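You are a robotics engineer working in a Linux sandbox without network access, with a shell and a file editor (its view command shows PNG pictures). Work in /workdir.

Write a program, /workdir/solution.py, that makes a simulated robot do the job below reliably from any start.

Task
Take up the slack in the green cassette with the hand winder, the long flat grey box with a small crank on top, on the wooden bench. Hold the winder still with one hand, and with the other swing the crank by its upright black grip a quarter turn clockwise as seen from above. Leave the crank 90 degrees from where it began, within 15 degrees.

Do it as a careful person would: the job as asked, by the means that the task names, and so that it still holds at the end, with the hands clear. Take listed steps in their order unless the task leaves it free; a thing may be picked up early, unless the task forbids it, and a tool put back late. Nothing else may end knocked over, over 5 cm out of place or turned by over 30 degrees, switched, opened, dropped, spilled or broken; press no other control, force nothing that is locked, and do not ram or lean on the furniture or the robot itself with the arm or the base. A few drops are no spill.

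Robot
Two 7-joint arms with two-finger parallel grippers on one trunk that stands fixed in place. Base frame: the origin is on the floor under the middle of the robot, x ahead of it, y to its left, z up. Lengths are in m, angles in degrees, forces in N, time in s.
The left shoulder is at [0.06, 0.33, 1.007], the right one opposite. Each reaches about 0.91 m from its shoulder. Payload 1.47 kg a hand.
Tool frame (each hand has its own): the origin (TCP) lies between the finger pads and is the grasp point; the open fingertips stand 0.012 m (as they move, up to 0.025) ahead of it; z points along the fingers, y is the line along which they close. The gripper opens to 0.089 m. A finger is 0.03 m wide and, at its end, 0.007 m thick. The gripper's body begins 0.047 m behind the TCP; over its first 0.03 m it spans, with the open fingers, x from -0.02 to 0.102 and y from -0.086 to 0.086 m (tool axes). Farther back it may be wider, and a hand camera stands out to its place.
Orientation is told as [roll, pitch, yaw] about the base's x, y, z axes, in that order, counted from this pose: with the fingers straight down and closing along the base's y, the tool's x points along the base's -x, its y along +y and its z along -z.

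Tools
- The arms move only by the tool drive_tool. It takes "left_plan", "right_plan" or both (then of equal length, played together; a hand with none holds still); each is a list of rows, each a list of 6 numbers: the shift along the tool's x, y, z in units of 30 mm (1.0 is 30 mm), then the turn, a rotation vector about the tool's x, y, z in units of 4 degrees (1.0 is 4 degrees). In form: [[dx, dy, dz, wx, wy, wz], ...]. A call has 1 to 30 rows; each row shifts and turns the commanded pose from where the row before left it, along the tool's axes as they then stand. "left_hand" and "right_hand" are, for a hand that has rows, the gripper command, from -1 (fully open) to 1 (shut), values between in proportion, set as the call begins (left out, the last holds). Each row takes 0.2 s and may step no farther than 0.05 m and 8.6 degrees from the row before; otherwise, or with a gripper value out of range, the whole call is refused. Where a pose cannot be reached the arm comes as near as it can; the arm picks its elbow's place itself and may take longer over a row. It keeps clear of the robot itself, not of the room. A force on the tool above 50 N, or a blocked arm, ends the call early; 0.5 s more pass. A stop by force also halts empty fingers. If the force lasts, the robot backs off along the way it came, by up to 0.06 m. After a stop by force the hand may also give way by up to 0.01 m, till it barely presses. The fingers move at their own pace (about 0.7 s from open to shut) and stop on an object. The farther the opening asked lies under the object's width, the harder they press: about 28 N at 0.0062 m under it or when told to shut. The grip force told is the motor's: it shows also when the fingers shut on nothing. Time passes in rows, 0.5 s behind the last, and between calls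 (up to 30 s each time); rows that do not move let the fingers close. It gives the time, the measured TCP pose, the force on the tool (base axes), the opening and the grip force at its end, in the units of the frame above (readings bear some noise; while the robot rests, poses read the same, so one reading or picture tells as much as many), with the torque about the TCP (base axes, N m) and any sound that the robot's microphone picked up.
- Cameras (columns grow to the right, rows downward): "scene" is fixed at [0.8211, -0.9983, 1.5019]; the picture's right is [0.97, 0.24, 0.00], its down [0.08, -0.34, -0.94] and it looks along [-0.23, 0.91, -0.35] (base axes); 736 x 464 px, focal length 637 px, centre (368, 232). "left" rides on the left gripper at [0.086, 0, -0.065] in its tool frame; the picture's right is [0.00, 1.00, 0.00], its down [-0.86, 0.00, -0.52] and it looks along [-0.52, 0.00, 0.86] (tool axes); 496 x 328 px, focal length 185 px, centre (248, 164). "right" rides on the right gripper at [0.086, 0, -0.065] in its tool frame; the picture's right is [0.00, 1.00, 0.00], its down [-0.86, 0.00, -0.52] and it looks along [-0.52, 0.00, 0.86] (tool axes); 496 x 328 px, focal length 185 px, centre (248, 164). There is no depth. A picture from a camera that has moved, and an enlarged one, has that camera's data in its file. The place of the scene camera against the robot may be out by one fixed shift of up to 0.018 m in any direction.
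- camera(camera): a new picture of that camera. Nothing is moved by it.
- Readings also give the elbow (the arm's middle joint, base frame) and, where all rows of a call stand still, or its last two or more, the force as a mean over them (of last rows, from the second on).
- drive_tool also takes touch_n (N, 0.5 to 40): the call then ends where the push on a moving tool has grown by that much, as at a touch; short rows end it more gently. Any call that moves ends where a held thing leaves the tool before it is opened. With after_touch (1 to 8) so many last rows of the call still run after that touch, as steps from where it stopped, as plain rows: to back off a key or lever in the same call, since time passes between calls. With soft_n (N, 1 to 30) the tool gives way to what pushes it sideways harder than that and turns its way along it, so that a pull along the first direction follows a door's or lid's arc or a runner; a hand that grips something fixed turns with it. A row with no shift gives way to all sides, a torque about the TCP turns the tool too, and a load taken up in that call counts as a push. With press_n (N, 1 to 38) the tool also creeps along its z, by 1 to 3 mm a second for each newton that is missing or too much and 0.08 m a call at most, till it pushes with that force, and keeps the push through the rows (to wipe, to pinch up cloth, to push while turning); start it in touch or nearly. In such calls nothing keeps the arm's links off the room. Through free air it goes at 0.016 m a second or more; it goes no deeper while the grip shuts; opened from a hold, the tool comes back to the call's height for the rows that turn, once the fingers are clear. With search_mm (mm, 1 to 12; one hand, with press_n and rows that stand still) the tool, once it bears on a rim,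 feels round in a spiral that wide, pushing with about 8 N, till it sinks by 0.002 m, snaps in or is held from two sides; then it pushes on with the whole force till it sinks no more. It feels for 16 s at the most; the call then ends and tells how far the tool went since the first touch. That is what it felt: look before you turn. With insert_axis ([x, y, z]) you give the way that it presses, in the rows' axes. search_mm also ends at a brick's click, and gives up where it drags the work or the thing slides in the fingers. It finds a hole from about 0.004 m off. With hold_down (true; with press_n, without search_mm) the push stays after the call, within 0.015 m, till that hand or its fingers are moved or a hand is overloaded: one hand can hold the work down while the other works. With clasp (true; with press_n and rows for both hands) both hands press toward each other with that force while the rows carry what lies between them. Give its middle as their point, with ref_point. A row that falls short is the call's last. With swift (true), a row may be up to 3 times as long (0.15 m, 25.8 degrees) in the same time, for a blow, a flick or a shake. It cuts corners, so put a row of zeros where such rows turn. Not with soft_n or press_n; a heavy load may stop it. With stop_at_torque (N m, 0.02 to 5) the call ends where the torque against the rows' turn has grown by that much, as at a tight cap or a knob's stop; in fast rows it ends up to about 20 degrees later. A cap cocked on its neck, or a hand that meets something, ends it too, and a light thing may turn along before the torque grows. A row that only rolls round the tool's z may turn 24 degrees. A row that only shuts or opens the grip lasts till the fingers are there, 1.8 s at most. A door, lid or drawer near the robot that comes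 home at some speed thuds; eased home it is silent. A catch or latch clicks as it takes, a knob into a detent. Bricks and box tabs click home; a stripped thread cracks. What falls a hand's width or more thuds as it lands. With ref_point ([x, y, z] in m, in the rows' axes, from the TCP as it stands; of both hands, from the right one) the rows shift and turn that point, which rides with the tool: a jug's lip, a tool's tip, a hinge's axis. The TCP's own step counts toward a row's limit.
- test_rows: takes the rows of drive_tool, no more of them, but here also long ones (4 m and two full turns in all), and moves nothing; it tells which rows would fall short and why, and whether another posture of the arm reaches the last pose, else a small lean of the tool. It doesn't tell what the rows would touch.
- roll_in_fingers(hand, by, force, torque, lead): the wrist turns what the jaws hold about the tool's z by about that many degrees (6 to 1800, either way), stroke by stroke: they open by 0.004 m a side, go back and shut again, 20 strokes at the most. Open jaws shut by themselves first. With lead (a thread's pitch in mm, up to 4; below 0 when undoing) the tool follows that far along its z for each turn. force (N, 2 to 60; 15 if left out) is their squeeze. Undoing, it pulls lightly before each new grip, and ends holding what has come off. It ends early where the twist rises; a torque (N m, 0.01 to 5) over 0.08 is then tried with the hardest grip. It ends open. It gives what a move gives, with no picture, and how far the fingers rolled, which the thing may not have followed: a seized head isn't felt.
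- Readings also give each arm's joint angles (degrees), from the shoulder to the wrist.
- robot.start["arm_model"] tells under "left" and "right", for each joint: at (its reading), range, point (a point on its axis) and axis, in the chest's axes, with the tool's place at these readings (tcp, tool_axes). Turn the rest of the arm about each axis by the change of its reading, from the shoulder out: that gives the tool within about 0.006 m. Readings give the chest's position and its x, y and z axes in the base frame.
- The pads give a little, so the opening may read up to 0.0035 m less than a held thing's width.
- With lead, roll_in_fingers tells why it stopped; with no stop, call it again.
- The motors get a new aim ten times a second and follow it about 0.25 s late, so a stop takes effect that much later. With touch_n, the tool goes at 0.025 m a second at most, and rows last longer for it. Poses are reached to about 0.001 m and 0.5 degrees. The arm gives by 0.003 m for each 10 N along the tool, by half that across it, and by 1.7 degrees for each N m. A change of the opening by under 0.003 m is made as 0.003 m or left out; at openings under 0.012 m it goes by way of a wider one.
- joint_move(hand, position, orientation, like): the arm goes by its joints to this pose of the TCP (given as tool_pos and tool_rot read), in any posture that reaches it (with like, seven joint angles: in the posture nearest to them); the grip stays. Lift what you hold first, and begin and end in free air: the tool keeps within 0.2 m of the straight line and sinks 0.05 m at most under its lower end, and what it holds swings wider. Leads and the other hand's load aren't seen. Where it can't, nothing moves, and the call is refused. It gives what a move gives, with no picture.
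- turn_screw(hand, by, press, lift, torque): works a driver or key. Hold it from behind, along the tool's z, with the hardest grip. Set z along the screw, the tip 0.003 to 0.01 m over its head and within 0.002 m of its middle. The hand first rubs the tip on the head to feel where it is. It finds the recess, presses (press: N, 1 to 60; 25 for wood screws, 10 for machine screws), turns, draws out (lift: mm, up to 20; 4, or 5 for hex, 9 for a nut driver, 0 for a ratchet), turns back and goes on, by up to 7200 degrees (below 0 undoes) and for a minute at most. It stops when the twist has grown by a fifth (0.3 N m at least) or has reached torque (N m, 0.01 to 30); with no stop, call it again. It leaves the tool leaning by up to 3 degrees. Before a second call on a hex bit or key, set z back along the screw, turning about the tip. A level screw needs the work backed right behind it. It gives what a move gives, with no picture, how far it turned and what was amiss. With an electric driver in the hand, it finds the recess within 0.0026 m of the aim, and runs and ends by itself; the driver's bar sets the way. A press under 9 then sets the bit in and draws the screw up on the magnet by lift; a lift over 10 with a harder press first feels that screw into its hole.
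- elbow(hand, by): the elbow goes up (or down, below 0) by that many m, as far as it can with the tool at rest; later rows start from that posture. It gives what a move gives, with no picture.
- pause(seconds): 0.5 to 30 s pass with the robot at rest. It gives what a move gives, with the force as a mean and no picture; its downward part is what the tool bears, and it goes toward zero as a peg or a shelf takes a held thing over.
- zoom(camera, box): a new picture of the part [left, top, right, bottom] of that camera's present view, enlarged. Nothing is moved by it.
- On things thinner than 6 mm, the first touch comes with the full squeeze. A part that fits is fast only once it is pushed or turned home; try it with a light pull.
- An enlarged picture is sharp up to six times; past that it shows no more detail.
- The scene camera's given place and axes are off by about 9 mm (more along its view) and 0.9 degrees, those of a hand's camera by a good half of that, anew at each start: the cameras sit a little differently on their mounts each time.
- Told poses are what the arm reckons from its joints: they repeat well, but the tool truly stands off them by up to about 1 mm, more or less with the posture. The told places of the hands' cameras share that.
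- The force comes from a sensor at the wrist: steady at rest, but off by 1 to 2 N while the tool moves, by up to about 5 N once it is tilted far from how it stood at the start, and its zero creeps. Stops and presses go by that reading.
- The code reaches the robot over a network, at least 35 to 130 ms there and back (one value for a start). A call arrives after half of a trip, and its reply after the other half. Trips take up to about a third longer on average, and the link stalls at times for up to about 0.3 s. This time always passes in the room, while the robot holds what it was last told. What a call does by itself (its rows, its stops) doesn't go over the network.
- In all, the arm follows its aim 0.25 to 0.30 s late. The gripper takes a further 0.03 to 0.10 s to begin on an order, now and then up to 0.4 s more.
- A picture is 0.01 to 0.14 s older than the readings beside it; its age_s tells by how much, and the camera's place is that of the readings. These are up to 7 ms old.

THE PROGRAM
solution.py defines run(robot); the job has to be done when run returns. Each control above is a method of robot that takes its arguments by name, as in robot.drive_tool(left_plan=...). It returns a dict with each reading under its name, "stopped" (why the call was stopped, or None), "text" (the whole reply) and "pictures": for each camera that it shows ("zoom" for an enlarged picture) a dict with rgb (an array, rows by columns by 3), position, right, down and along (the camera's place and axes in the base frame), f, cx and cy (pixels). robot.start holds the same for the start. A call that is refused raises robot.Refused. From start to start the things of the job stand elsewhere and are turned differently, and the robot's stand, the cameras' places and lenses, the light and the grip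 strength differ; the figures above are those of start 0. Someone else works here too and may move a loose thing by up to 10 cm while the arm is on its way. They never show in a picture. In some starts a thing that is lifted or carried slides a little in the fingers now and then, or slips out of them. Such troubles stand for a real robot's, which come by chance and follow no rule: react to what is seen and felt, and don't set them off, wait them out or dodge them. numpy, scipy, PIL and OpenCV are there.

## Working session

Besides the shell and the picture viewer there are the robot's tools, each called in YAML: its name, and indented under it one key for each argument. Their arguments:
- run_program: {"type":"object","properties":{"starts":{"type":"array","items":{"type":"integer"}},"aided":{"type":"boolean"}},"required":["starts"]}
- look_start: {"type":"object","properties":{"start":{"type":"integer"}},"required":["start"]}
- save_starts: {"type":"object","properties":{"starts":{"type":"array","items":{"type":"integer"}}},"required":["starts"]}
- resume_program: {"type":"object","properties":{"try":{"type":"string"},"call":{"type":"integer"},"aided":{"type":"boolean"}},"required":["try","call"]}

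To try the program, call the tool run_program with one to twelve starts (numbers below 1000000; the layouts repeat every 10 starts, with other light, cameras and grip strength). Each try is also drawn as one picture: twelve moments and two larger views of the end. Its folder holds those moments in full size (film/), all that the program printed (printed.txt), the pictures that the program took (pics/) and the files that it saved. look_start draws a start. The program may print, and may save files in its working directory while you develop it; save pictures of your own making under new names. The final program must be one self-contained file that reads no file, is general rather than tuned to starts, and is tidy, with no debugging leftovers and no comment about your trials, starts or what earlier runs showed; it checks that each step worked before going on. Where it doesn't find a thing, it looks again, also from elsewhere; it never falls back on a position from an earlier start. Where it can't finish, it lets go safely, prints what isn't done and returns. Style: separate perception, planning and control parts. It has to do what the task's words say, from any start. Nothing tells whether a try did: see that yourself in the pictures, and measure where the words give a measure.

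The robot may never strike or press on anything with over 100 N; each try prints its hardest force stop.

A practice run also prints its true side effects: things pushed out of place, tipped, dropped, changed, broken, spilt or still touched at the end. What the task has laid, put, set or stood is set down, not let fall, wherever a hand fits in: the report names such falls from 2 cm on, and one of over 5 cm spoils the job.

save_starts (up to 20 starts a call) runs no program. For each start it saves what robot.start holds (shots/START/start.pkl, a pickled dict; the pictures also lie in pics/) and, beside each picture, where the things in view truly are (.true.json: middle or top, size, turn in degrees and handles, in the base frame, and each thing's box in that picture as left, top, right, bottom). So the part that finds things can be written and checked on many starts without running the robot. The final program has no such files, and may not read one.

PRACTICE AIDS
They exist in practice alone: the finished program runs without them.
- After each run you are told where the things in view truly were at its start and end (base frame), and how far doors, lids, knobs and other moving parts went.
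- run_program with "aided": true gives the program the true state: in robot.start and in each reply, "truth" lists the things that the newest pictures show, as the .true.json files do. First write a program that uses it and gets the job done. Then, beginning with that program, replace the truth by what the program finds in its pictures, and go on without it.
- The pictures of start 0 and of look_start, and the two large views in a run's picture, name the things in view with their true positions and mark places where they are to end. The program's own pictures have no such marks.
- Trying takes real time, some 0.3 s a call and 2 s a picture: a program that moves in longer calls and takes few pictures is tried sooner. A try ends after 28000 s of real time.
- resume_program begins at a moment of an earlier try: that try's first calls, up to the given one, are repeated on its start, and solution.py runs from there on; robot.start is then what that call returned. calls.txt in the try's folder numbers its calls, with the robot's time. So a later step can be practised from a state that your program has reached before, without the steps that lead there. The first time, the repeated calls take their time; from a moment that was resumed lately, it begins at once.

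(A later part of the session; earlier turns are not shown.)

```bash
            count = int(max(np.linalg.norm(next_place - place) / step, np.degrees(np.linalg.norm(twist)) / 5)) + 1
            for _ in range(count):
                rows.append(np.r_[turn.T @ (next_place - place) / count / 0.03, np.degrees(twist) / count / 4])
                turn = turn @ Rotation.from_rotvec(twist / count).as_matrix()
            place = next_place
        for first in range(0, len(rows), 30):
            stopped = self.drive(hand, rows[first:first + 30], gap, **options)
            if stopped:
                return stopped
        return None

    def reach(self, hand, poses, gap=None):
        """A slow move that is meant to meet nothing."""
        stopped = self.glide(hand, poses, gap, step=0.008, touch_n=6)
        if stopped or np.linalg.norm(self.pose(hand)[0] - poses[-1][0]) > 0.005:
            raise Setback(f'the {hand} hand did not get to its place ({stopped or "out of reach"})')

    def press_down(self, hand, force):
        down = (self.pose(hand)[1].T @ -UP).tolist()
        self.drive(hand, np.zeros((6, 6)), press_n=force, insert_axis=down, hold_down=True)

    def route(self, hand, goal, boxes):
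        other = HANDS[1 - HANDS.index(hand)]
        in_the_way = self.arms[other].balls(self.joints(other)[None], self.gap(other))
        return plan_route(self.arms[hand], self.joints(hand), goal, self.gap(hand), boxes, in_the_way)

    def travel(self, hand, route):
        """Takes the arm through free air, posture by posture."""
        if route is None:
            raise Setback(f'no clear way for the {hand} arm')
        for joints in route:
            (place,), (turn,) = self.arms[hand].pose(joints[None])
            angles = Rotation.from_matrix(turn @ FINGERS_DOWN).as_euler('xyz', degrees=True)
            self.reading = self.robot.joint_move(hand=hand, position=place.tolist(), orientation=angles.tolist(),
                                                 like=np.degrees(joints).tolist())
            if self.reading['stopped'] or np.linalg.norm(self.pose(hand)[0] - place) > 0.01:
                raise Setback(f'the {hand} arm was held up on its way ({self.reading["stopped"]})')


class Job:
    """The steps of the job, each checked before the next."""

    def __init__(self, robot):
        self.rig = Rig(robot)
        self.state = None
        self.bench = None
        self.start_angle = None
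        self.turned = 0.0
        self.lowered = []
        self.unloaded = None

    def remaining(self):
        return QUARTER_TURN - self.turned

    def boxes(self, winder):
        if self.bench is not None:
            return room_boxes(self.bench) + winder_boxes(winder)
        return [(np.array([0.45, 0, winder[2], 0]), (0, -2, -1), (2, 2, 0.1))]

    def note(self, state):
        self.state = state
        if self.start_angle is not None:
            self.turned += wrap(state[4] - self.start_angle - self.turned)

    def measure(self, hand):
        for _ in range(2):
            state = measure_winder(self.rig.look(hand), self.state)
            if state is not None:
                return self.note(state)
        raise Setback(f'the {hand} camera does not show the winder')

    def check_plan(self, plan):
        ends = [(-0.13, 0, 0), (0.13, 0, 0)]
        if np.linalg.norm(place_in(self.state, ends) - place_in(plan.state, ends), axis=1).max() > 0.018:
            raise Setback('the winder has been moved')

    def survey(self, guess, height):
        """Looks down on a likely place of the winder; true if it is there."""
        rig = self.rig
        posture = plan_survey(rig.arms['right'], guess, height)
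        route = None if posture is None else rig.route('right', posture, self.boxes(guess))
        if route is None:
            return False
        rig.travel('right', route)
        view = rig.look('right')
        for rise in (0, 0.025, -0.025, 0.05, -0.05):
            state = measure_winder(view, guess + [0, 0, rise, 0])
            if state is not None:
                self.note(state)
                if self.bench is None:
                    self.bench = measure_bench(view, state)
                return True
        return False

    def find_winder(self, pictures=None):
        """Searches all cameras' pictures; failing that, again with the right hand looking out to other sides."""
        rig = self.rig
        ahead = np.array([0.65, 0.0, USUAL_TOP, 0.0])
        for pan, height in ((None, 0.3), (0, 0.34), (-35, 0.3)):
            if pan is not None:
                lookout = np.r_[rig.arms['right'].home[:6], 0] + np.radians([pan, 0, 0, 0, 0, -40, 0])
                rig.travel('right', rig.route('right', lookout, self.boxes(ahead)))
            views = [rig.view(camera, pictures[camera]) if pictures and pan is None else rig.look(camera)
                     for camera in HANDS + ('scene',)]
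            matches = sorted((search_winder(view, ahead, 0.75) for view in views), key=lambda match: -match[0])
            for likeness, guess in matches[:2]:
                if likeness > 0.55 and self.survey(guess, height):
                    return
        raise Setback('the winder was not found')

    def find_again(self):
        """Looks from where the hands are; failing that, clears the view and searches anew."""
        for hand in HANDS:
            state = measure_winder(self.rig.look(hand), self.state)
            if state is not None:
                return self.note(state)
        self.go_home('left')
        self.find_winder()

    def go_home(self, hand):
        rig = self.rig
        rig.travel(hand, rig.route(hand, rig.arms[hand].home, self.boxes(self.state)))

    def take_places(self):
        """Plans the job and brings both hands to their places above the winder."""
        rig = self.rig
        plan = plan_job(rig.arms, self.state, self.bench, self.remaining())
        if plan is None:
            raise Setback('the hands cannot both work on the winder where it lies')
        rig.set_gap(plan.cranker, LOOSE_GAP)
        for hand in HANDS:
            route = rig.route(hand, plan.ready[hand], self.boxes(self.state))
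            if route is None and hand == 'right':
                self.go_home('left')
                route = rig.route(hand, plan.ready[hand], self.boxes(self.state))
            rig.travel(hand, route)
        return plan

    def hold_winder(self, plan):
        rig, hand = self.rig, plan.holder
        for height in (0.025, 0.008):
            self.measure(hand)
            self.check_plan(plan)
            self.lowered = [hand]
            rig.reach(hand, [backed_off(hold_pose(self.state, plan.hold), 0, height)], gap=0.0)
        self.unloaded = rig.force(hand)
        pose = hold_pose(self.state, plan.hold)
        touched = rig.glide(hand, [backed_off(pose, 0, -0.01)], step=0.002, touch_n=3)
        if not touched or rig.pose(hand)[0][2] - pose[0][2] > 0.0035:
            raise Setback('the fingertips did not come down on the winder')
        rig.press_down(hand, HOLD_FORCE)
        self.measure(hand)
        if np.linalg.norm((hold_pose(self.state, plan.hold)[0] - rig.pose(hand)[0])[:2]) > 0.008:
            raise Setback('the fingertips are not on the rim')

    def check_hold(self, plan):
        if (self.rig.force(plan.holder) - self.unloaded)[2] < HOLD_FORCE / 2:
            raise Setback('the hold on the winder has slackened')

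    def swing_once(self, plan):
        """Pinches the grip, carries it through one stroke and lets it go."""
        rig, hand = self.rig, plan.cranker
        stroke = next_stroke(self.remaining())
        rig.reach(hand, [grip_pose(self.state, plan.grip, self.state[4], -stroke / 2)])
        self.measure(hand)
        pose = grip_pose(self.state, plan.grip, self.state[4], -stroke / 2)
        if abs((pose[0] - rig.pose(hand)[0]) @ pose[1][:, 1]) > 0.0007:
            rig.reach(hand, [pose])
        if self.start_angle is None:
            self.start_angle = self.state[4]
        rig.set_gap(hand, PINCH_GAP)
        if not PINCH_GAP + 0.0008 < rig.gap(hand) < GRIP_WIDTH + 0.004:
            raise Setback('the fingers did not close on the grip')
        self.check_hold(plan)
        rig.glide(hand, stroke_poses(rig.pose(hand), self.state, stroke), touch_n=30)
        rig.set_gap(hand, LOOSE_GAP)

    def turn_crank(self, plan):
        rig, hand = self.rig, plan.cranker
        self.measure(hand)
        self.check_plan(plan)
        self.check_hold(plan)
        self.lowered.insert(0, hand)
        pose = grip_pose(self.state, plan.grip, self.state[4], -next_stroke(self.remaining()) / 2)
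        rig.reach(hand, [backed_off(pose, 0.045, 0)])
        self.measure(hand)
        for _ in range(6):
            if abs(self.remaining()) <= TURN_AIM:
                return
            self.check_plan(plan)
            self.swing_once(plan)
            self.measure(hand)
        if abs(self.remaining()) > TURN_AIM:
            raise Setback('the crank does not follow the hand')

    def draw_back(self):
        """Frees the grip and lifts that hand away, then the holding one."""
        rig = self.rig
        while self.lowered:
            hand = self.lowered.pop(0)
            if self.lowered:
                rig.set_gap(hand, LOOSE_GAP)
            pose = rig.pose(hand)
            rise = np.clip(self.state[2] + 0.13 - pose[0][2], 0.02, 0.08)
            rig.glide(hand, [backed_off(pose, 0.01, 0.02), backed_off(pose, 0.045, rise)])

    def attempt(self, pictures):
        if self.state is None:
            self.find_winder(pictures)
        else:
            self.find_again()
        if abs(self.remaining()) > 2 * TURN_AIM:
            plan = self.take_places()
            self.hold_winder(plan)
            self.turn_crank(plan)
            self.draw_back()
            self.measure(plan.cranker)
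        if abs(self.remaining()) > 2 * TURN_AIM:
            raise Setback('the crank did not stay at a quarter turn')


def run(robot):
    job = Job(robot)
    for attempt in range(5):
        try:
            job.attempt(None if attempt else robot.start['pictures'])
        except (Setback, robot.Refused) as setback:
            print(f'Setback: {setback}.')
            job.draw_back()
        else:
            print(f'Done: the crank stands {job.turned:.0f} degrees clockwise of where it began.')
            return
    print(f'Not done: the crank was last seen {job.turned:.0f} of {QUARTER_TURN:.0f} degrees round.')
E
cat > dev/t_plan.py <<'E'
import sys,time,pickle; sys.path[:0]=['/workdir','/workdir/dev']
from util import load,truth
from solution import *
np.set_printoptions(precision=2,suppress=True,linewidth=200)
BENCH={L:np.array(v) for Ls,v in (((0,1,2,5,9),(0.66,0.295,0.85,0)),((3,8),(0.66,0.345,0.85,0)),((7,),(0.61,0.345,0.85,0)),((4,),(0.64,-0.222,0.85,-45)),((6,),(0.817,0.096,0.85,-45))) for L in Ls}
def least(arm,start,route,gap,boxes,other):
    if route is None: return -9,-9
    Q=np.concatenate([np.linspace(a,b,20) for a,b in zip([start]+route[:-1],route)]); B=arm.balls(Q,gap)
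    return box_clearance(B,boxes).min(),arm_clearance(B,other).min()
def report(tag,s,w,b,routes=True):
    A={h:Arm(s,h) for h in HANDS}; q={h:np.radians(s[h+'_joint angles']) for h in A}
    t0=time.time(); J=plan_job(A,w,b,90.0); t1=time.time()
    if J is None: print(tag,'NONE'); return
    boxes=room_boxes(b)+winder_boxes(w); out=''
    if routes:
        sv=plan_survey(A['right'],w,0.3); gap={J.holder:FULL_GAP,J.cranker:LOOSE_GAP}
        for h,st,o in (('right',sv,A['left'].balls(q['left'][None],gap['left'])),('left',q['left'],A['right'].balls(J.ready['right'][None],gap['right']))):
            out+=' %.3f/%.3f'%least(A[h],st,plan_route(A[h],st,J.ready[h],gap[h],boxes,o),gap[h],boxes,o)
        out+=' (%.3f)'%box_clearance(A['left'].balls(q['left'][None],FULL_GAP),boxes)[0]
    print(tag,J.holder[0],'%.1f'%J.cost,'hold %.3f %.3f h%.0f t%.0f'%(*J.hold[:2],wrap(J.hold[2]+w[3]),J.hold[3]),np.degrees(J.ready[J.holder]).round().astype(int)[[2,3,5]],'grip h%.0f t%.0f'%(wrap(J.grip[0]+w[3]),J.grip[1]),out,'t %.1f %.1f'%(t1-t0,time.time()-t1))
    return J
if __name__=='__main__':
  for i in range(10):
    T=truth(i)['hand winder']; report(i,load(i),np.r_[T['centre'][:2],0.885,T['yaw'],0,0,0,0],BENCH[i%10])
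E
cat > dev/t_survey.py <<'E'
from t_plan import *
np.set_printoptions(precision=1,suppress=True,linewidth=200)
class Fake: pass
for i in range(12):
    s,r=pickle.load(open(f'/workdir/runs/013_start{i}/survey.pkl','rb')); T=truth(i)['hand winder']; w=np.r_[T['centre'][:2],0.885,T['yaw']]
    f=Fake(); f.start=s; rig=Rig(f); h='right'
    p,R=rig.pose(h); a=View(s['pictures'][h]); b=View(r['pictures'][h]); M=b.axes.T@a.axes
    rig.reading=dict(s); rig.reading[h+'_tool_pos']=b.eye+M@(p-a.eye); rig.reading[h+'_tool_rot']=Rotation.from_matrix(M@R@FINGERS_DOWN).as_euler('xyz',degrees=True)
    v=rig.view(h,r['pictures'][h]); t0=time.time(); st=measure_winder(v,w+[0.02,0.01,0,5]); t1=time.time(); b=measure_bench(v,st)
    e=st[:4]-w; e[3]=wrap(e[3]); print(i,e*[1000,1000,1000,1],st[4:]*[1,1000,1000,1],(b-BENCH[i%10])*[1000,1000,1000,1],'%.1f %.1f'%(t1-t0,time.time()-t1))
E
cd dev; python t_plan.py; python t_survey.py
```

```text
0 l 3.7 hold -0.050 -0.043 h-42 t50 [-35  90  43] grip h47 t48  0.055/0.179 0.015/0.050 (0.015) t 2.9 1.7
1 l 3.4 hold -0.050 -0.043 h-28 t58 [-32 100  22] grip h13 t55  0.062/0.194 0.024/0.050 (0.024) t 1.5 1.6
2 l 1.2 hold -0.050 0.043 h-16 t25 [-17  75  49] grip h52 t40  0.076/0.134 0.013/0.047 (0.013) t 2.8 1.6
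3 l 1.0 hold -0.050 0.043 h-4 t25 [-16  58  56] grip h46 t48  0.073/0.153 0.054/0.062 (0.054) t 2.0 0.3
4 l 1.8 hold -0.050 -0.043 h-63 t50 [-19  65  29] grip h15 t40  0.081/0.158 0.066/0.108 (0.120) t 2.1 0.0
5 l 1.8 hold -0.030 -0.043 h-38 t58 [-19  83  20] grip h29 t40  0.080/0.170 0.018/0.065 (0.018) t 3.0 1.7
6 l 2.0 hold -0.050 -0.043 h-53 t50 [-2 58 40] grip h44 t40  0.080/0.206 0.055/0.107 (0.326) t 5.1 0.2
7 l 1.0 hold -0.050 0.043 h5 t25 [ 1 90 45] grip h32 t40  0.075/0.119 -0.007/0.060 (-0.007) t 3.0 1.7
8 l 1.1 hold -0.050 0.043 h-3 t25 [-16  52  58] grip h46 t48  0.077/0.154 0.042/0.062 (0.042) t 2.0 1.7
9 l 1.6 hold -0.050 0.043 h7 t25 [-32  60  56] grip h42 t48  0.075/0.158 0.018/0.052 (0.018) t 2.7 1.8
0 [-3.5 -1.4 -0.1  1.4] [ 0.6 -0.5 -0.1  0. ] [-14.8  -0.8  -0.1   1.1] 1.0 0.7
1 [-2.1  0.8 -1.2  0.1] [-0.2  0.   0.1  0. ] [-11.4   4.6  -1.2  -0.5] 1.2 0.7
2 [ 0.7 -2.1  0.4 -0.1] [-0.2  0.2 -0.1 -0. ] [-7.5  1.3  0.4 -0.2] 1.3 0.7
3 [ 2.4 -2.4 -0.4 -0.4] [ 2.2 -0.  -0.2 -0.1] [-6.2  1.6 -0.4 -0.4] 1.2 0.7
4 [-0.1  2.2 -0.1 -0.3] [-1.5  0.2 -0.1  0.1] [-4.5 10.8 -0.1  0.4] 1.2 0.7
5 [-3.7 -1.3 -0.7 -0.3] [-1.2  0.1  0.1 -0.2] [-12.1   1.1  -0.7  -0.2] 1.4 0.7
6 [ 2.6 -0.9 -3.3 -0. ] [ 1.3  0.3 -0.1  0. ] [ 3.  11.6 -3.3 -1.4] 1.3 0.7
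7 [ 1.1 -2.8 -0.7 -0.1] [ 0.7 -0.2 -0.4 -0.1] [-5.8  0.4 -0.7 -0.4] 1.4 0.7
8 [-1.9 -1.7 -1.5  0.1] [ 1.1 -0.1  0.1  0. ] [-11.    1.5  -1.5  -0.2] 1.2 0.6
9 [-1.6  2.   1.1  0.6] [-0.6  0.5 -0.   0.1] [-11.9   3.9   1.1   0.7] 0.9 0.7
10 [-1.2 -0.4 -0.1 -0.1] [ 1.8 -0.1 -0.1 -0.1] [-7.5  3.9 -0.1 -0.5] 1.3 0.7
11 [-1.3 -0.   0.6  0.1] [0.1 0.6 0.2 0.1] [-12.5   1.5   0.6   0.6] 0.9 0.7
```

```bash
cd /workdir && wc solution.py && cat solution.py | sed -n 1,520p
```

```text
  952  5280 46023 solution.py
"""Take up the slack in the cassette: hold the hand winder still and swing its crank a quarter turn clockwise.

One hand presses its shut fingertips on the rim of the winder's tray. The other pinches the crank's grip and
carries it round the pivot in short strokes, turning with it, so that the grip never twists in the pads.

Lengths are in metres and angles in degrees; joint angles are in radians. A frame is (x, y, z, yaw). A pose is
(place of the TCP, matrix of the tool's axes). The winder's state is its frame, then the crank's clockwise angle,
then the cassette's shift (x, y, yaw) in the tray.
"""
import itertools
from collections import namedtuple

import cv2
import numpy as np
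from scipy import ndimage
from scipy.spatial.distance import cdist
from scipy.spatial.transform import Rotation

# The job
QUARTER_TURN = 90.0
TURN_AIM = 4.0
TURN_ALLOWED = 15.0
STROKE = 30.0
HOLD_FORCE = 24.0

# The winder, from the middle of its top face, with x toward the crank
USUAL_TOP = 0.885
BODY_HEIGHT = 0.035
RIM_TOP = 0.006
RIM_SPOTS = ([(x, y) for x in (-0.09, -0.07, -0.05, -0.03, -0.01) for y in (0.0425, -0.0425)]
             + [(-0.1145, y) for y in (-0.02, 0.0, 0.02)])
CASSETTE_TOP = 0.012
PIVOT = np.array([0.08, 0.0, 0.0])
CRANK_RADIUS = 0.038
CRANK_ARM_TOP = 0.02
GRIP_TOP = 0.055
GRIP_WIDTH = 0.016

# The room, as boxes from the bench top's front left corner, with x toward the bench's back
BENCH_BOX = ((-0.03, -3.0, -1.0), (1.0, 0.0, 0.0))
DEVICES_BOX = ((0.29, -3.0, 0.0), (1.0, 0.0, 0.11))
WALL_BOX = ((-0.455, 0.13, -1.0), (2.0, 0.3, 2.0))

# The robot
HANDS = ('right', 'left')
FULL_GAP = 0.0888
LOOSE_GAP = 0.035
PINCH_GAP = 0.0133
CAMERA_MOUNT = np.array([0.086, 0.0, -0.065])
HEEL = np.array([-0.015, 0.0, 0.0245])  # the edge of the shut fingertips that is lowest when the tool leans
FINGERS_DOWN = np.diag([-1.0, 1.0, -1.0])
LINK_BALLS = np.array([  # last joint before it, x, outward, z, radius: from the shoulder, all joints at zero
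    (2, 0, -0.075, 0, 0.062), (2, 0, -0.075, 0.1, 0.062), (2, 0, 0, 0.12, 0.058), (2, 0, 0, 0.19, 0.052),
    (3, 0.025, 0, 0.245, 0.055), (3, 0.0525, -0.015, 0.293, 0.058),
    (4, 0.0525, 0.07, 0.293, 0.058), (4, 0.015, 0.075, 0.33, 0.055), (4, -0.025, 0.07, 0.365, 0.055),
    (4, -0.025, 0, 0.365, 0.055), (4, -0.025, 0.01, 0.43, 0.052),
    (5, -0.025, 0, 0.49, 0.05), (5, -0.025, 0, 0.54, 0.048), (5, -0.025, 0.05, 0.575, 0.045),
    (5, -0.025, 0.055, 0.6355, 0.05), (6, -0.025, -0.015, 0.6355, 0.05), (6, -0.101, 0, 0.625, 0.052),
    (6, -0.06, -0.015, 0.665, 0.045), (6, -0.101, 0, 0.68, 0.045)])


# ----------------------------------------------------------------------------------------------------------------
# Geometry
# ----------------------------------------------------------------------------------------------------------------

UP = np.array([0.0, 0.0, 1.0])


def wrap(angle):
    return (angle + 180.0) % 360.0 - 180.0


def spin(yaw):
    return Rotation.from_euler('z', yaw, degrees=True).as_matrix()


def forward(heading):
    heading = np.radians(heading)
    return np.stack([np.cos(heading), np.sin(heading), np.zeros_like(heading)], -1)


def bearing(way):
    return np.degrees(np.arctan2(way[..., 1], way[..., 0]))


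def aim(heading, tilt):
    """Tool axes with the fingers leaning by tilt from straight down toward heading, and the camera on top."""
    angles = np.stack(np.broadcast_arrays(heading, 180.0 - tilt, 180.0), -1)
    return Rotation.from_euler('ZYZ', angles, degrees=True).as_matrix()


def place_in(frame, points):
    return np.asarray(points, float) @ spin(frame[3]).T + frame[:3]


def seen_from(frame, points):
    return (points - frame[:3]) @ spin(frame[3])


def block(*choices):
    """Every combination of the choices, one to a row: of three pairs, the corners of a box."""
    return np.array(list(itertools.product(*choices)), float)


def finger_reach(gap):
    """How far the fingertips stand ahead of the TCP."""
    return HEEL[2] - 0.0125 * (gap / FULL_GAP) ** 3


# ----------------------------------------------------------------------------------------------------------------
# Perception
# ----------------------------------------------------------------------------------------------------------------

BRIGHT, WARM, GREEN = TONES = np.array([[1 / 3, 1 / 3, 1 / 3], [1, 0, -1], [-1, 2, -1]])
CELL = 0.004

# A convex solid, and the colour by which it differs from what lies round it (None: it only hides things)
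Shape = namedtuple('Shape', 'corners contrast')
BODY, TRAY, CASSETTE, LABEL, CRANK_ARM, GRIP = range(6)


class View:
    """A picture with its camera. Covers are the corners of solids that stand in front of everything else."""

    def __init__(self, picture, shift=0.0, covers=()):
        self.eye = np.asarray(picture['position'], float) + shift
        self.axes = np.array([picture[axis] for axis in ('right', 'down', 'along')], float)
        self.focal = picture['f']
        self.centre = np.array([picture['cx'], picture['cy']]) - 0.5
        rgb = cv2.GaussianBlur(np.asarray(picture['rgb'], np.float32), (0, 0), 0.7)
        self.rgb = rgb / max(float(rgb.mean()), 1.0)
        self.covered = np.ones(rgb.shape[:2], np.uint8)
        self.covered[2:-2, 2:-2] = 0
        for corners in covers:
            if ((corners - self.eye) @ self.axes[2]).min() > 0.02:
                self.paint(self.covered, corners)

    def project(self, points):
        local = (points - self.eye) @ self.axes.T
        return self.centre + self.focal * local[..., :2] / np.maximum(local[..., 2:], 0.01)

    def sample(self, pixels):
        return cv2.remap(self.rgb, np.float32(pixels), None, cv2.INTER_CUBIC, borderMode=cv2.BORDER_REPLICATE)

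    def tones(self, points):
        """Brightness, warmth and greenness at a two-dimensional array of points."""
        tones = self.sample(self.project(points)) @ TONES.T
        tones[..., 1:] /= np.abs(tones[..., :1]) + 0.15
        return tones

    def shows(self, points, mask=None):
        mask = self.covered if mask is None else mask
        pixels = np.clip(np.round(self.project(points)), 0, np.array(mask.shape[::-1]) - 1).astype(int)
        return mask[pixels[..., 1], pixels[..., 0]] == 0

    def silhouette(self, corners):
        return cv2.convexHull(np.float32(self.project(corners)), returnPoints=False)[:, 0]

    def paint(self, mask, corners):
        cv2.fillConvexPoly(mask, np.int32(np.round(self.project(corners[self.silhouette(corners)]))), 1)


def finger_shapes(pose, gap):
    inner, tip = gap / 2 + 0.0004, finger_reach(gap)
    profile = [(0.015, -0.04), (0.015, -0.003), (0.0141, -0.0009), (0.012, 0.0)]
    layers = [(0.0, -0.0004), (0.002, 0.0), (0.007, 0.0)]
    pad = np.array([(side * x, inner + y, tip + z + dz) for x, z in profile for y, dz in layers for side in (1, -1)])
    link = np.r_[block((-0.018, 0.018), (inner - 0.002, inner + 0.025), (tip - 0.055, tip - 0.036)),
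                 block([0.016], (inner, inner + 0.014), [tip - 0.017])]
    place, turn = pose
    return [Shape(corners * [1, side, 1] @ turn.T + place, contrast)
            for corners, contrast in ((pad, -4 * BRIGHT), (link, None)) for side in (1, -1)]


def winder_shapes(state):
    """The winder's parts, from the lowest to the highest."""
    bevels = sorted({*itertools.permutations((0, 0.005, 0.005)), *itertools.permutations((0.0015, 0.0015, 0.005))})
    body = np.concatenate([block((dx - 0.1296, 0.1296 - dx), (dy - 0.055, 0.055 - dy), (dz - 0.032, -dz))
                           for dx, dy, dz in bevels])
    cassette = np.array([state[5] - 0.05, state[6], CASSETTE_TOP, state[7]])
    crank = np.r_[PIVOT, -state[4]]
    ring = [CRANK_RADIUS, 0, 0] + 0.0075 * forward(np.arange(0, 360, 22.5))
    parts = [(body, -4 * WARM),
             (block((-0.112, 0.012), (-0.04, 0.04), [RIM_TOP]), -3 * BRIGHT),
             (place_in(cassette, block((-0.05, 0.05), (-0.032, 0.032), (-CASSETTE_TOP, 0))), 2 * GREEN),
             (place_in(cassette, block((-0.044, 0.044), (-0.0142, 0.0273), [0])), 1.5 * BRIGHT),
             (place_in(crank, block((-0.009, 0.044), (-0.007, 0.007), (0.014, CRANK_ARM_TOP))), None),
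             (place_in(crank, np.r_[ring + CRANK_ARM_TOP * UP, ring + GRIP_TOP * UP]), -4 * BRIGHT)]
    return [Shape(place_in(state, corners), contrast) for corners, contrast in parts]


def trace_outlines(view, shapes):
    """Points on the visible outlines: for each, the two corners it lies between, how far along, and its shape."""
    hidden = view.covered.copy()
    first = np.cumsum([0] + [len(shape.corners) for shape in shapes])
    found = []
    for index, (corners, contrast) in reversed(list(enumerate(shapes))):
        if contrast is not None:
            ring = view.silhouette(corners)
            ring = np.r_[ring, ring[0]]
            run = np.r_[0, np.cumsum(np.linalg.norm(np.diff(view.project(corners[ring]), axis=0), axis=1))]
            at = np.interp(np.arange(1, run[-1] - 0.01, 2.0), run, np.arange(len(ring)))
            a, b, share = ring[at.astype(int)], ring[at.astype(int) + 1], at % 1
            seen = view.shows(corners[a] + (corners[b] - corners[a]) * share[:, None], cv2.dilate(hidden, None))
            found.append([a[seen] + first[index], b[seen] + first[index], share[seen], np.full(seen.sum(), index)])
        view.paint(hidden, corners)
    return [np.concatenate(column) for column in zip(*found)]


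def edge_profiles(view, spots, normals, contrasts, reach):
    """How much each place across an outline looks like its edge, in quarter pixels from -reach to reach."""
    offsets = np.arange(-reach - 4, reach + 5) / 4
    lines = view.sample(spots[:, None] + offsets[:, None] * normals[:, None])
    lines = (lines * contrasts[:, None]).sum(2) / (0.3 + lines.mean((1, 2)))[:, None]
    steps = lines[:, :-8] - lines[:, 8:]
    return steps / (1 + np.abs(steps))


def read_profiles(profiles, offsets):
    last = profiles.shape[1] - 1
    at = np.clip(last / 2 + 4 * offsets, 0, last - 0.001)
    rows, low = np.arange(len(profiles)), at.astype(int)
    return profiles[rows, low] + (profiles[rows, low + 1] - profiles[rows, low]) * (at - low)


def best_change(profiles, gain, so_far, scale):
    """Cross-entropy search for the change of the parameters that lays the outlines on the strongest edges."""
    random = np.random.default_rng(0)
    mean, cov = np.zeros(len(gain)), np.eye(len(gain)) * scale ** 2
    for _ in range(12):
        sway = np.sqrt((gain * (cov @ gain)).sum(0).mean())
        smooth = ndimage.gaussian_filter1d(profiles, sway + 0.5, axis=1)
        changes = random.multivariate_normal(mean, cov, 400)
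        score = read_profiles(smooth, changes @ gain).sum(1) - ((so_far + changes) ** 2).sum(1)
        elite = changes[np.argsort(-score)[:30]]
        mean, cov = elite.mean(0), 0.25 * cov + np.cov(elite.T)
    return mean


def fit_outlines(view, model, guess, spread):
    """Parameters near the guess at which the model's shapes match the picture, and each shape's edge strength."""
    guess, spread = np.array(guess, float), np.array(spread, float)

    def pixels(change):
        return view.project(np.concatenate([shape.corners for shape in model(guess + change * spread)]))

    change = np.zeros(len(guess))
    for scale in (1.0, 0.3, 0.12):
        shapes = model(guess + change * spread)
        a, b, share, owner = trace_outlines(view, shapes)
        if len(owner) < 20:
            return guess, np.zeros(len(shapes))
        share, corners = share[:, None], pixels(change)
        along = corners[b] - corners[a]
        normals = along[:, ::-1] * [1, -1] / np.linalg.norm(along, axis=1, keepdims=True)
        slopes = np.array([(pixels(change + nudge) - corners) / 0.01 for nudge in 0.01 * np.eye(len(guess))])
        gain = ((slopes[:, a] * (1 - share) + slopes[:, b] * share) * normals).sum(2)
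        reach = int(12 * min(scale * np.linalg.norm(gain, axis=0).max() + 1, 30))
        contrasts = np.array([shapes[index].contrast for index in owner])
        profiles = edge_profiles(view, corners[a] + along * share, normals, contrasts, reach)
        step = best_change(profiles, gain, change, scale)
        change = change + step
    strength = np.bincount(owner, read_profiles(profiles, step @ gain), len(shapes))
    return guess + change * spread, strength / np.maximum(np.bincount(owner, minlength=len(shapes)), 10)


def calibrate_camera(picture, pose, gap):
    """How far a hand's camera truly sits from its told place, in tool axes, by where it sees its own fingers."""
    place, turn = pose
    shift, strength = fit_outlines(View(picture), lambda shift: finger_shapes((place - turn @ shift, turn), gap),
                                   np.zeros(3), np.full(3, 0.004))
    return shift, strength[:2].min()


def level_grid(middle, yaw, height, half):
    ticks = np.arange(-half, half, CELL)
    x, y = np.meshgrid(ticks, ticks)
    return place_in(np.r_[middle[:2], height, yaw], np.dstack([x, y, np.zeros_like(x)]))


def weigh_tones(tones):
    weighed = np.dstack([0.3 * np.log(np.maximum(tones[..., 0], 0) + 0.3), 0.8 * tones[..., 1], 2 * tones[..., 2]])
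    return cv2.GaussianBlur(np.float32(weighed), (0, 0), 1.0)


def winder_pattern():
    """The winder from above, on wood: grey body, dark tray, green cassette, its label and its window."""
    x, y = np.meshgrid(np.arange(-37, 38) * CELL, np.arange(-18, 19) * CELL)
    pattern = np.tile([0.9, 0.55, 0.0], x.shape + (1,))
    for middle_x, middle_y, half_x, half_y, tones in (
            (0, 0, 0.13, 0.055, (0.9, 0.1, 0)), (-0.05, 0, 0.062, 0.04, (0.2, 0.1, 0)),
            (-0.05, 0, 0.05, 0.032, (0.6, 0.1, 0.55)), (-0.05, 0.007, 0.044, 0.021, (2, 0.2, 0.08)),
            (-0.05, 0.003, 0.032, 0.008, (0.8, 0.3, 0))):
        pattern[(abs(x - middle_x) <= half_x) & (abs(y - middle_y) <= half_y)] = tones
    return weigh_tones(pattern)


def search_winder(view, middle, half):
    """The best match for the winder in a level square round middle: its likeness (up to 1) and its frame."""
    pattern = winder_pattern()
    inner = tuple(slice(size // 2, -(size // 2)) for size in pattern.shape[:2])
    best = (-1.0, np.r_[middle[:3], 0.0])
    for yaw in range(0, 180, 6):
        points = level_grid(middle, yaw, middle[2] + 0.008, half)
        tones, seen = view.tones(points), view.shows(points)
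        tones[~seen] = (1.0, 0.4, 0.0)
        tones = weigh_tones(tones)
        for turned, template in ((0, pattern), (180, pattern[::-1, ::-1].copy())):
            match = np.where(seen[inner], cv2.matchTemplate(tones, template, cv2.TM_CCOEFF_NORMED), -1)
            at = np.unravel_index(np.argmax(match), match.shape)
            if match[at] > best[0]:
                best = (match[at], np.r_[points[inner][at][:2], middle[2], yaw + turned])
    return best


def search_crank(view, frame):
    """The crank's angle at which the picture is darkest along the black grip."""
    angles = np.arange(-180.0, 180.0, 3.0)
    core = block((-0.003, 0.003), (-0.003, 0.003), (0.027, 0.038, 0.05))
    points = place_in(frame, PIVOT + CRANK_RADIUS * forward(-angles)[:, None] + core)
    return angles[np.argmin(np.where(view.shows(points), view.tones(points)[..., 0], 1.0).mean(1))]


def fit_winder(view, frame):
    """The winder's state close to a frame and the strength of the match, or None if the picture doesn't agree."""
    guess = np.r_[frame[:4], search_crank(view, frame), 0, 0, 0]
    state, strength = fit_outlines(view, winder_shapes, guess, (0.005, 0.005, 0.006, 3, 6, 0.002, 0.002, 1))
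    if min(strength[BODY], strength[TRAY], strength[LABEL]) < 0.2:
        return None
    if strength[GRIP] < 0.2:
        guess = np.r_[state[:4], search_crank(view, state), state[5:]]
        state, strength = fit_outlines(view, winder_shapes, guess, (0.001, 0.001, 0.002, 1, 6, 0.001, 0.001, 1))
    return (state, strength.sum()) if strength[GRIP] >= 0.15 else None


def measure_winder(view, last):
    """The winder's state, whether it is still at the frame last known or has been moved; None if it isn't seen."""
    fits = [fit_winder(view, frame) for frame in (last, search_winder(view, last, 0.32)[1])]
    fits = [fit for fit in fits if fit is not None]
    return max(fits, key=lambda fit: fit[1])[0] if fits else None


def search_bench(view, winder):
    """The corner that encloses the wood round the winder most tightly, in a picture from above."""
    height = winder[2] - BODY_HEIGHT
    hidden = view.covered.copy()
    view.paint(hidden, place_in(winder, block((-0.135, 0.135), (-0.06, 0.06), (-BODY_HEIGHT, RIM_TOP))))
    top = block((0.03, 0.05, 0.07), (-0.03, 0.03), [0])
    beside = block(np.linspace(-0.15, 0.17, 17), (-0.1, -0.08, 0.08, 0.1), [-BODY_HEIGHT])
    grey = np.median(view.tones(place_in(winder, [top]))[..., 1])
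    wood = np.percentile(view.tones(place_in(winder, [beside]))[..., 1], 70)
    bare = int(0.27 / CELL)
    best = (-np.inf, None)
    for yaw in range(-70, 71, 2):
        points = level_grid(winder, yaw, height, 0.4)
        seen = view.shows(points, hidden) & (np.linalg.norm(points[..., :2] - winder[:2], axis=2) < 0.4)
        vote = seen * np.clip(6 * ((view.tones(points)[..., 1] - grey) / max(wood - grey, 0.1) - 0.6), -1, 1)
        wooden, other = (np.maximum(part, 0)[:, ::-1].cumsum(0).cumsum(1)[:, ::-1] for part in (vote, -vote))
        other[:, :-bare] -= other[:, bare:]
        front_left = (slice(len(vote) // 2, None), slice(len(vote) // 2))
        score = (wooden - wooden[-1, 0] - 0.5 * other)[front_left]
        at = np.unravel_index(np.argmax(score), score.shape)
        if score[at] > best[0]:
            best = (score[at], np.r_[points[front_left][at], yaw])
    return best[1]


def measure_bench(view, winder):
    """The frame at the bench top's front left corner."""
    rough = search_bench(view, winder)

    def shapes(corner):
        frame = np.r_[corner[:2], rough[2], corner[2]]
        return [Shape(place_in(frame, block((0, 0.3), (-0.45, 0), [0])), 4 * WARM),
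                Shape(place_in(frame, block((0.28, 0.32), (-0.47, 0.02), [0])), None),
                Shape(place_in(frame, block((-0.02, 0.3), (-0.47, -0.43), [0])), None),
                Shape(winder_shapes(winder)[BODY].corners, None)]

    corner, strength = fit_outlines(view, shapes, rough[[0, 1, 3]], (0.006, 0.006, 1.5))
    return np.r_[corner[:2], rough[2], corner[2]] if strength[0] > 0.15 else rough


# ----------------------------------------------------------------------------------------------------------------
# Planning
# ----------------------------------------------------------------------------------------------------------------

# hold: x, y, heading (on the winder) and tilt; grip: middle heading (on the winder) and tilt; ready: joint angles
Plan = namedtuple('Plan', 'cost state holder cranker hold grip ready')


def hand_balls(gap):
    inner, tip = gap / 2, finger_reach(gap)
    balls = [(0, 0, -0.155, 0.045), (0, 0, -0.08, 0.032), (-0.045, 0, -0.095, 0.025), (-0.045, 0, -0.115, 0.025),
             (0.086, 0, -0.068, 0.022), (0.06, 0, -0.098, 0.014)]
    for y, z, radius in ((0.02, -0.12, 0.04), (0.033, -0.085, 0.032), (0.047 + inner / 2, -0.062, 0.018),
                         (inner + 0.02, tip - 0.056, 0.019), (inner + 0.008, tip - 0.035, 0.016),
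                         (inner + 0.004, tip - 0.013, 0.016)):
        balls += [(0, y, z, radius), (0, -y, z, radius)]
    return np.array(balls)


class Arm:
    """Kinematics and bulk of one arm. Every method works on many postures at once, one to a row."""

    def __init__(self, start, hand):
        model = start['arm_model'][hand]
        chest, origin = np.array(start['chest axes']), np.array(start['chest position'])
        self.side = 1 if hand == 'left' else -1
        self.home = np.radians(model['at'])
        self.low, self.high = np.radians(np.add(model['range'], [3, -3])).T
        self.low[3] = np.radians(34)
        self.points = np.array(model['point']) @ chest + origin
        self.shoulder = self.points[1]
        axes = np.array(model['axis']) @ chest
        self.axes = axes / np.linalg.norm(axes, axis=1, keepdims=True)
        self.tcp = np.array(model['tcp']) @ chest + origin
        self.tool = Rotation.from_matrix((np.array(model['tool_axes']) @ chest).T).as_matrix()
        self.links = LINK_BALLS[:, 0].astype(int) - 1
        turns, shifts = self.frames(np.zeros((1, 7)))
        upright = self.shoulder + LINK_BALLS[:, 1:4] * [1, self.side, 1]
        self.link_centres = np.einsum('kji,kj->ki', turns[0, self.links], upright - shifts[0, self.links])

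    def frames(self, joints):
        """How each link is turned and shifted from its place in the home posture."""
        turns, shifts = [np.eye(3)], [np.zeros(3)]
        for axis, point, angles in zip(self.axes, self.points, (joints - self.home).T):
            pivot = turns[-1] @ point + shifts[-1]
            turns.append(turns[-1] @ Rotation.from_rotvec(angles[:, None] * axis).as_matrix())
            shifts.append(pivot - turns[-1] @ point)
        return np.stack(turns[1:], 1), np.stack(shifts[1:], 1)

    def pose(self, joints):
        turns, shifts = self.frames(joints)
        return turns[:, 6] @ self.tcp + shifts[:, 6], turns[:, 6] @ self.tool

    def balls(self, joints, gap):
        turns, shifts = self.frames(joints)
        hand = hand_balls(gap)
        links = np.r_[self.links, [6] * len(hand)]
        centres = np.r_[self.link_centres, self.tcp + hand[:, :3] @ self.tool.T]
        return (np.einsum('nkij,kj->nki', turns[:, links], centres) + shifts[:, links],
                np.r_[LINK_BALLS[:, 4], hand[:, 3]])

    def solve(self, pose, joints, steps=6, keep_swivel=False):
        """The postures that reach the poses with the least joint motion, and whether they do reach them."""
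        place, turn = pose
        for _ in range(steps):
            turns, shifts = self.frames(joints)
            tcp = turns[:, 6] @ self.tcp + shifts[:, 6]
            twist = Rotation.from_matrix(turn @ (turns[:, 6] @ self.tool).transpose(0, 2, 1)).as_rotvec()
            error = np.c_[place - tcp, 0.25 * twist]
            axes = np.einsum('nkij,kj->nki', turns, self.axes)
            pivots = np.einsum('nkij,kj->nki', turns, self.points) + shifts
            jacobian = np.concatenate([np.cross(axes, tcp[:, None] - pivots), 0.25 * axes], 2)
            if keep_swivel:
                jacobian[:, 2] = 0
            damping = np.eye(7) * (1e-6 + 0.3 * (error ** 2).sum(1))[:, None, None]
            step = np.linalg.solve(jacobian @ jacobian.transpose(0, 2, 1) + damping, jacobian @ error[..., None])
            step = step[..., 0] / np.maximum(1, np.abs(step).max(1) / 0.3)
            joints = np.clip(joints + step, self.low, self.high)
        return joints, np.linalg.norm(error, axis=1) < 0.001

    def posture(self, pose, swivel):
        """Elbow-up postures for the poses, with the elbow swung outward by swivel."""
        seed = np.tile([0.0, 30, 0, 90, 0, 30, 0], (len(swivel), 1))
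        seed[:, 0] = -self.side * bearing(pose[0] - self.shoulder) - 0.6 * swivel
        seed[:, 2] = swivel
        return self.solve(pose, np.radians(seed), 25, keep_swivel=True)

    def follow(self, joints, poses):
        """The postures along a chain of poses, as straight moves of the tool would bring them about."""
        chain, reached = [], True
        for pose in poses:
            joints, there = self.solve(pose, joints)
            chain.append(joints)
            reached = reached & there
        return np.stack(chain, 1), reached


def room_boxes(bench):
    return [(bench, *box) for box in (BENCH_BOX, DEVICES_BOX, WALL_BOX)]


def winder_boxes(winder):
    return [(winder, (-0.13, -0.055, -BODY_HEIGHT), (0.13, 0.055, CASSETTE_TOP)),
            (winder, (0.034, -0.046, 0), (0.126, 0.046, GRIP_TOP))]


def box_distance(points, frame, low, high):
    local = seen_from(frame, points)
    outside = np.maximum(low - local, local - high)
    return np.linalg.norm(np.maximum(outside, 0), axis=-1) + np.minimum(outside.max(-1), 0)


def box_clearance(balls, boxes):
    centres, radii = balls
    return np.min([(box_distance(centres, *box) - radii).min(-1) for box in boxes], axis=0)


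def arm_clearance(balls, others):
    """The gap between each posture of one arm (rows) and each of the other (columns)."""
    (centres, radii), (other_centres, other_radii) = balls, others
    gaps = cdist(centres.reshape(-1, 3), other_centres.reshape(-1, 3))
    return ((gaps.reshape(centres.shape[:2] + other_centres.shape[:2]) - other_radii).min(3) - radii[:, None]).min(1)


def shortfall(value, wanted):
    return np.maximum(0, 1 - value / wanted) ** 2


def strain(chain):
    """The cost of chains of postures that come near full stretch or a straight wrist."""
    elbow, wrist = np.degrees(chain[..., [3, 5]].min(1)).T
    return 2 * shortfall(elbow - 34, 20) + 2 * shortfall(np.maximum(wrist, 0), 15) + 10 * (wrist < 4)


def cheapest(cost, usable, count):
    return np.argsort(np.where(usable, cost, np.inf))[:min(count, usable.sum())]
```

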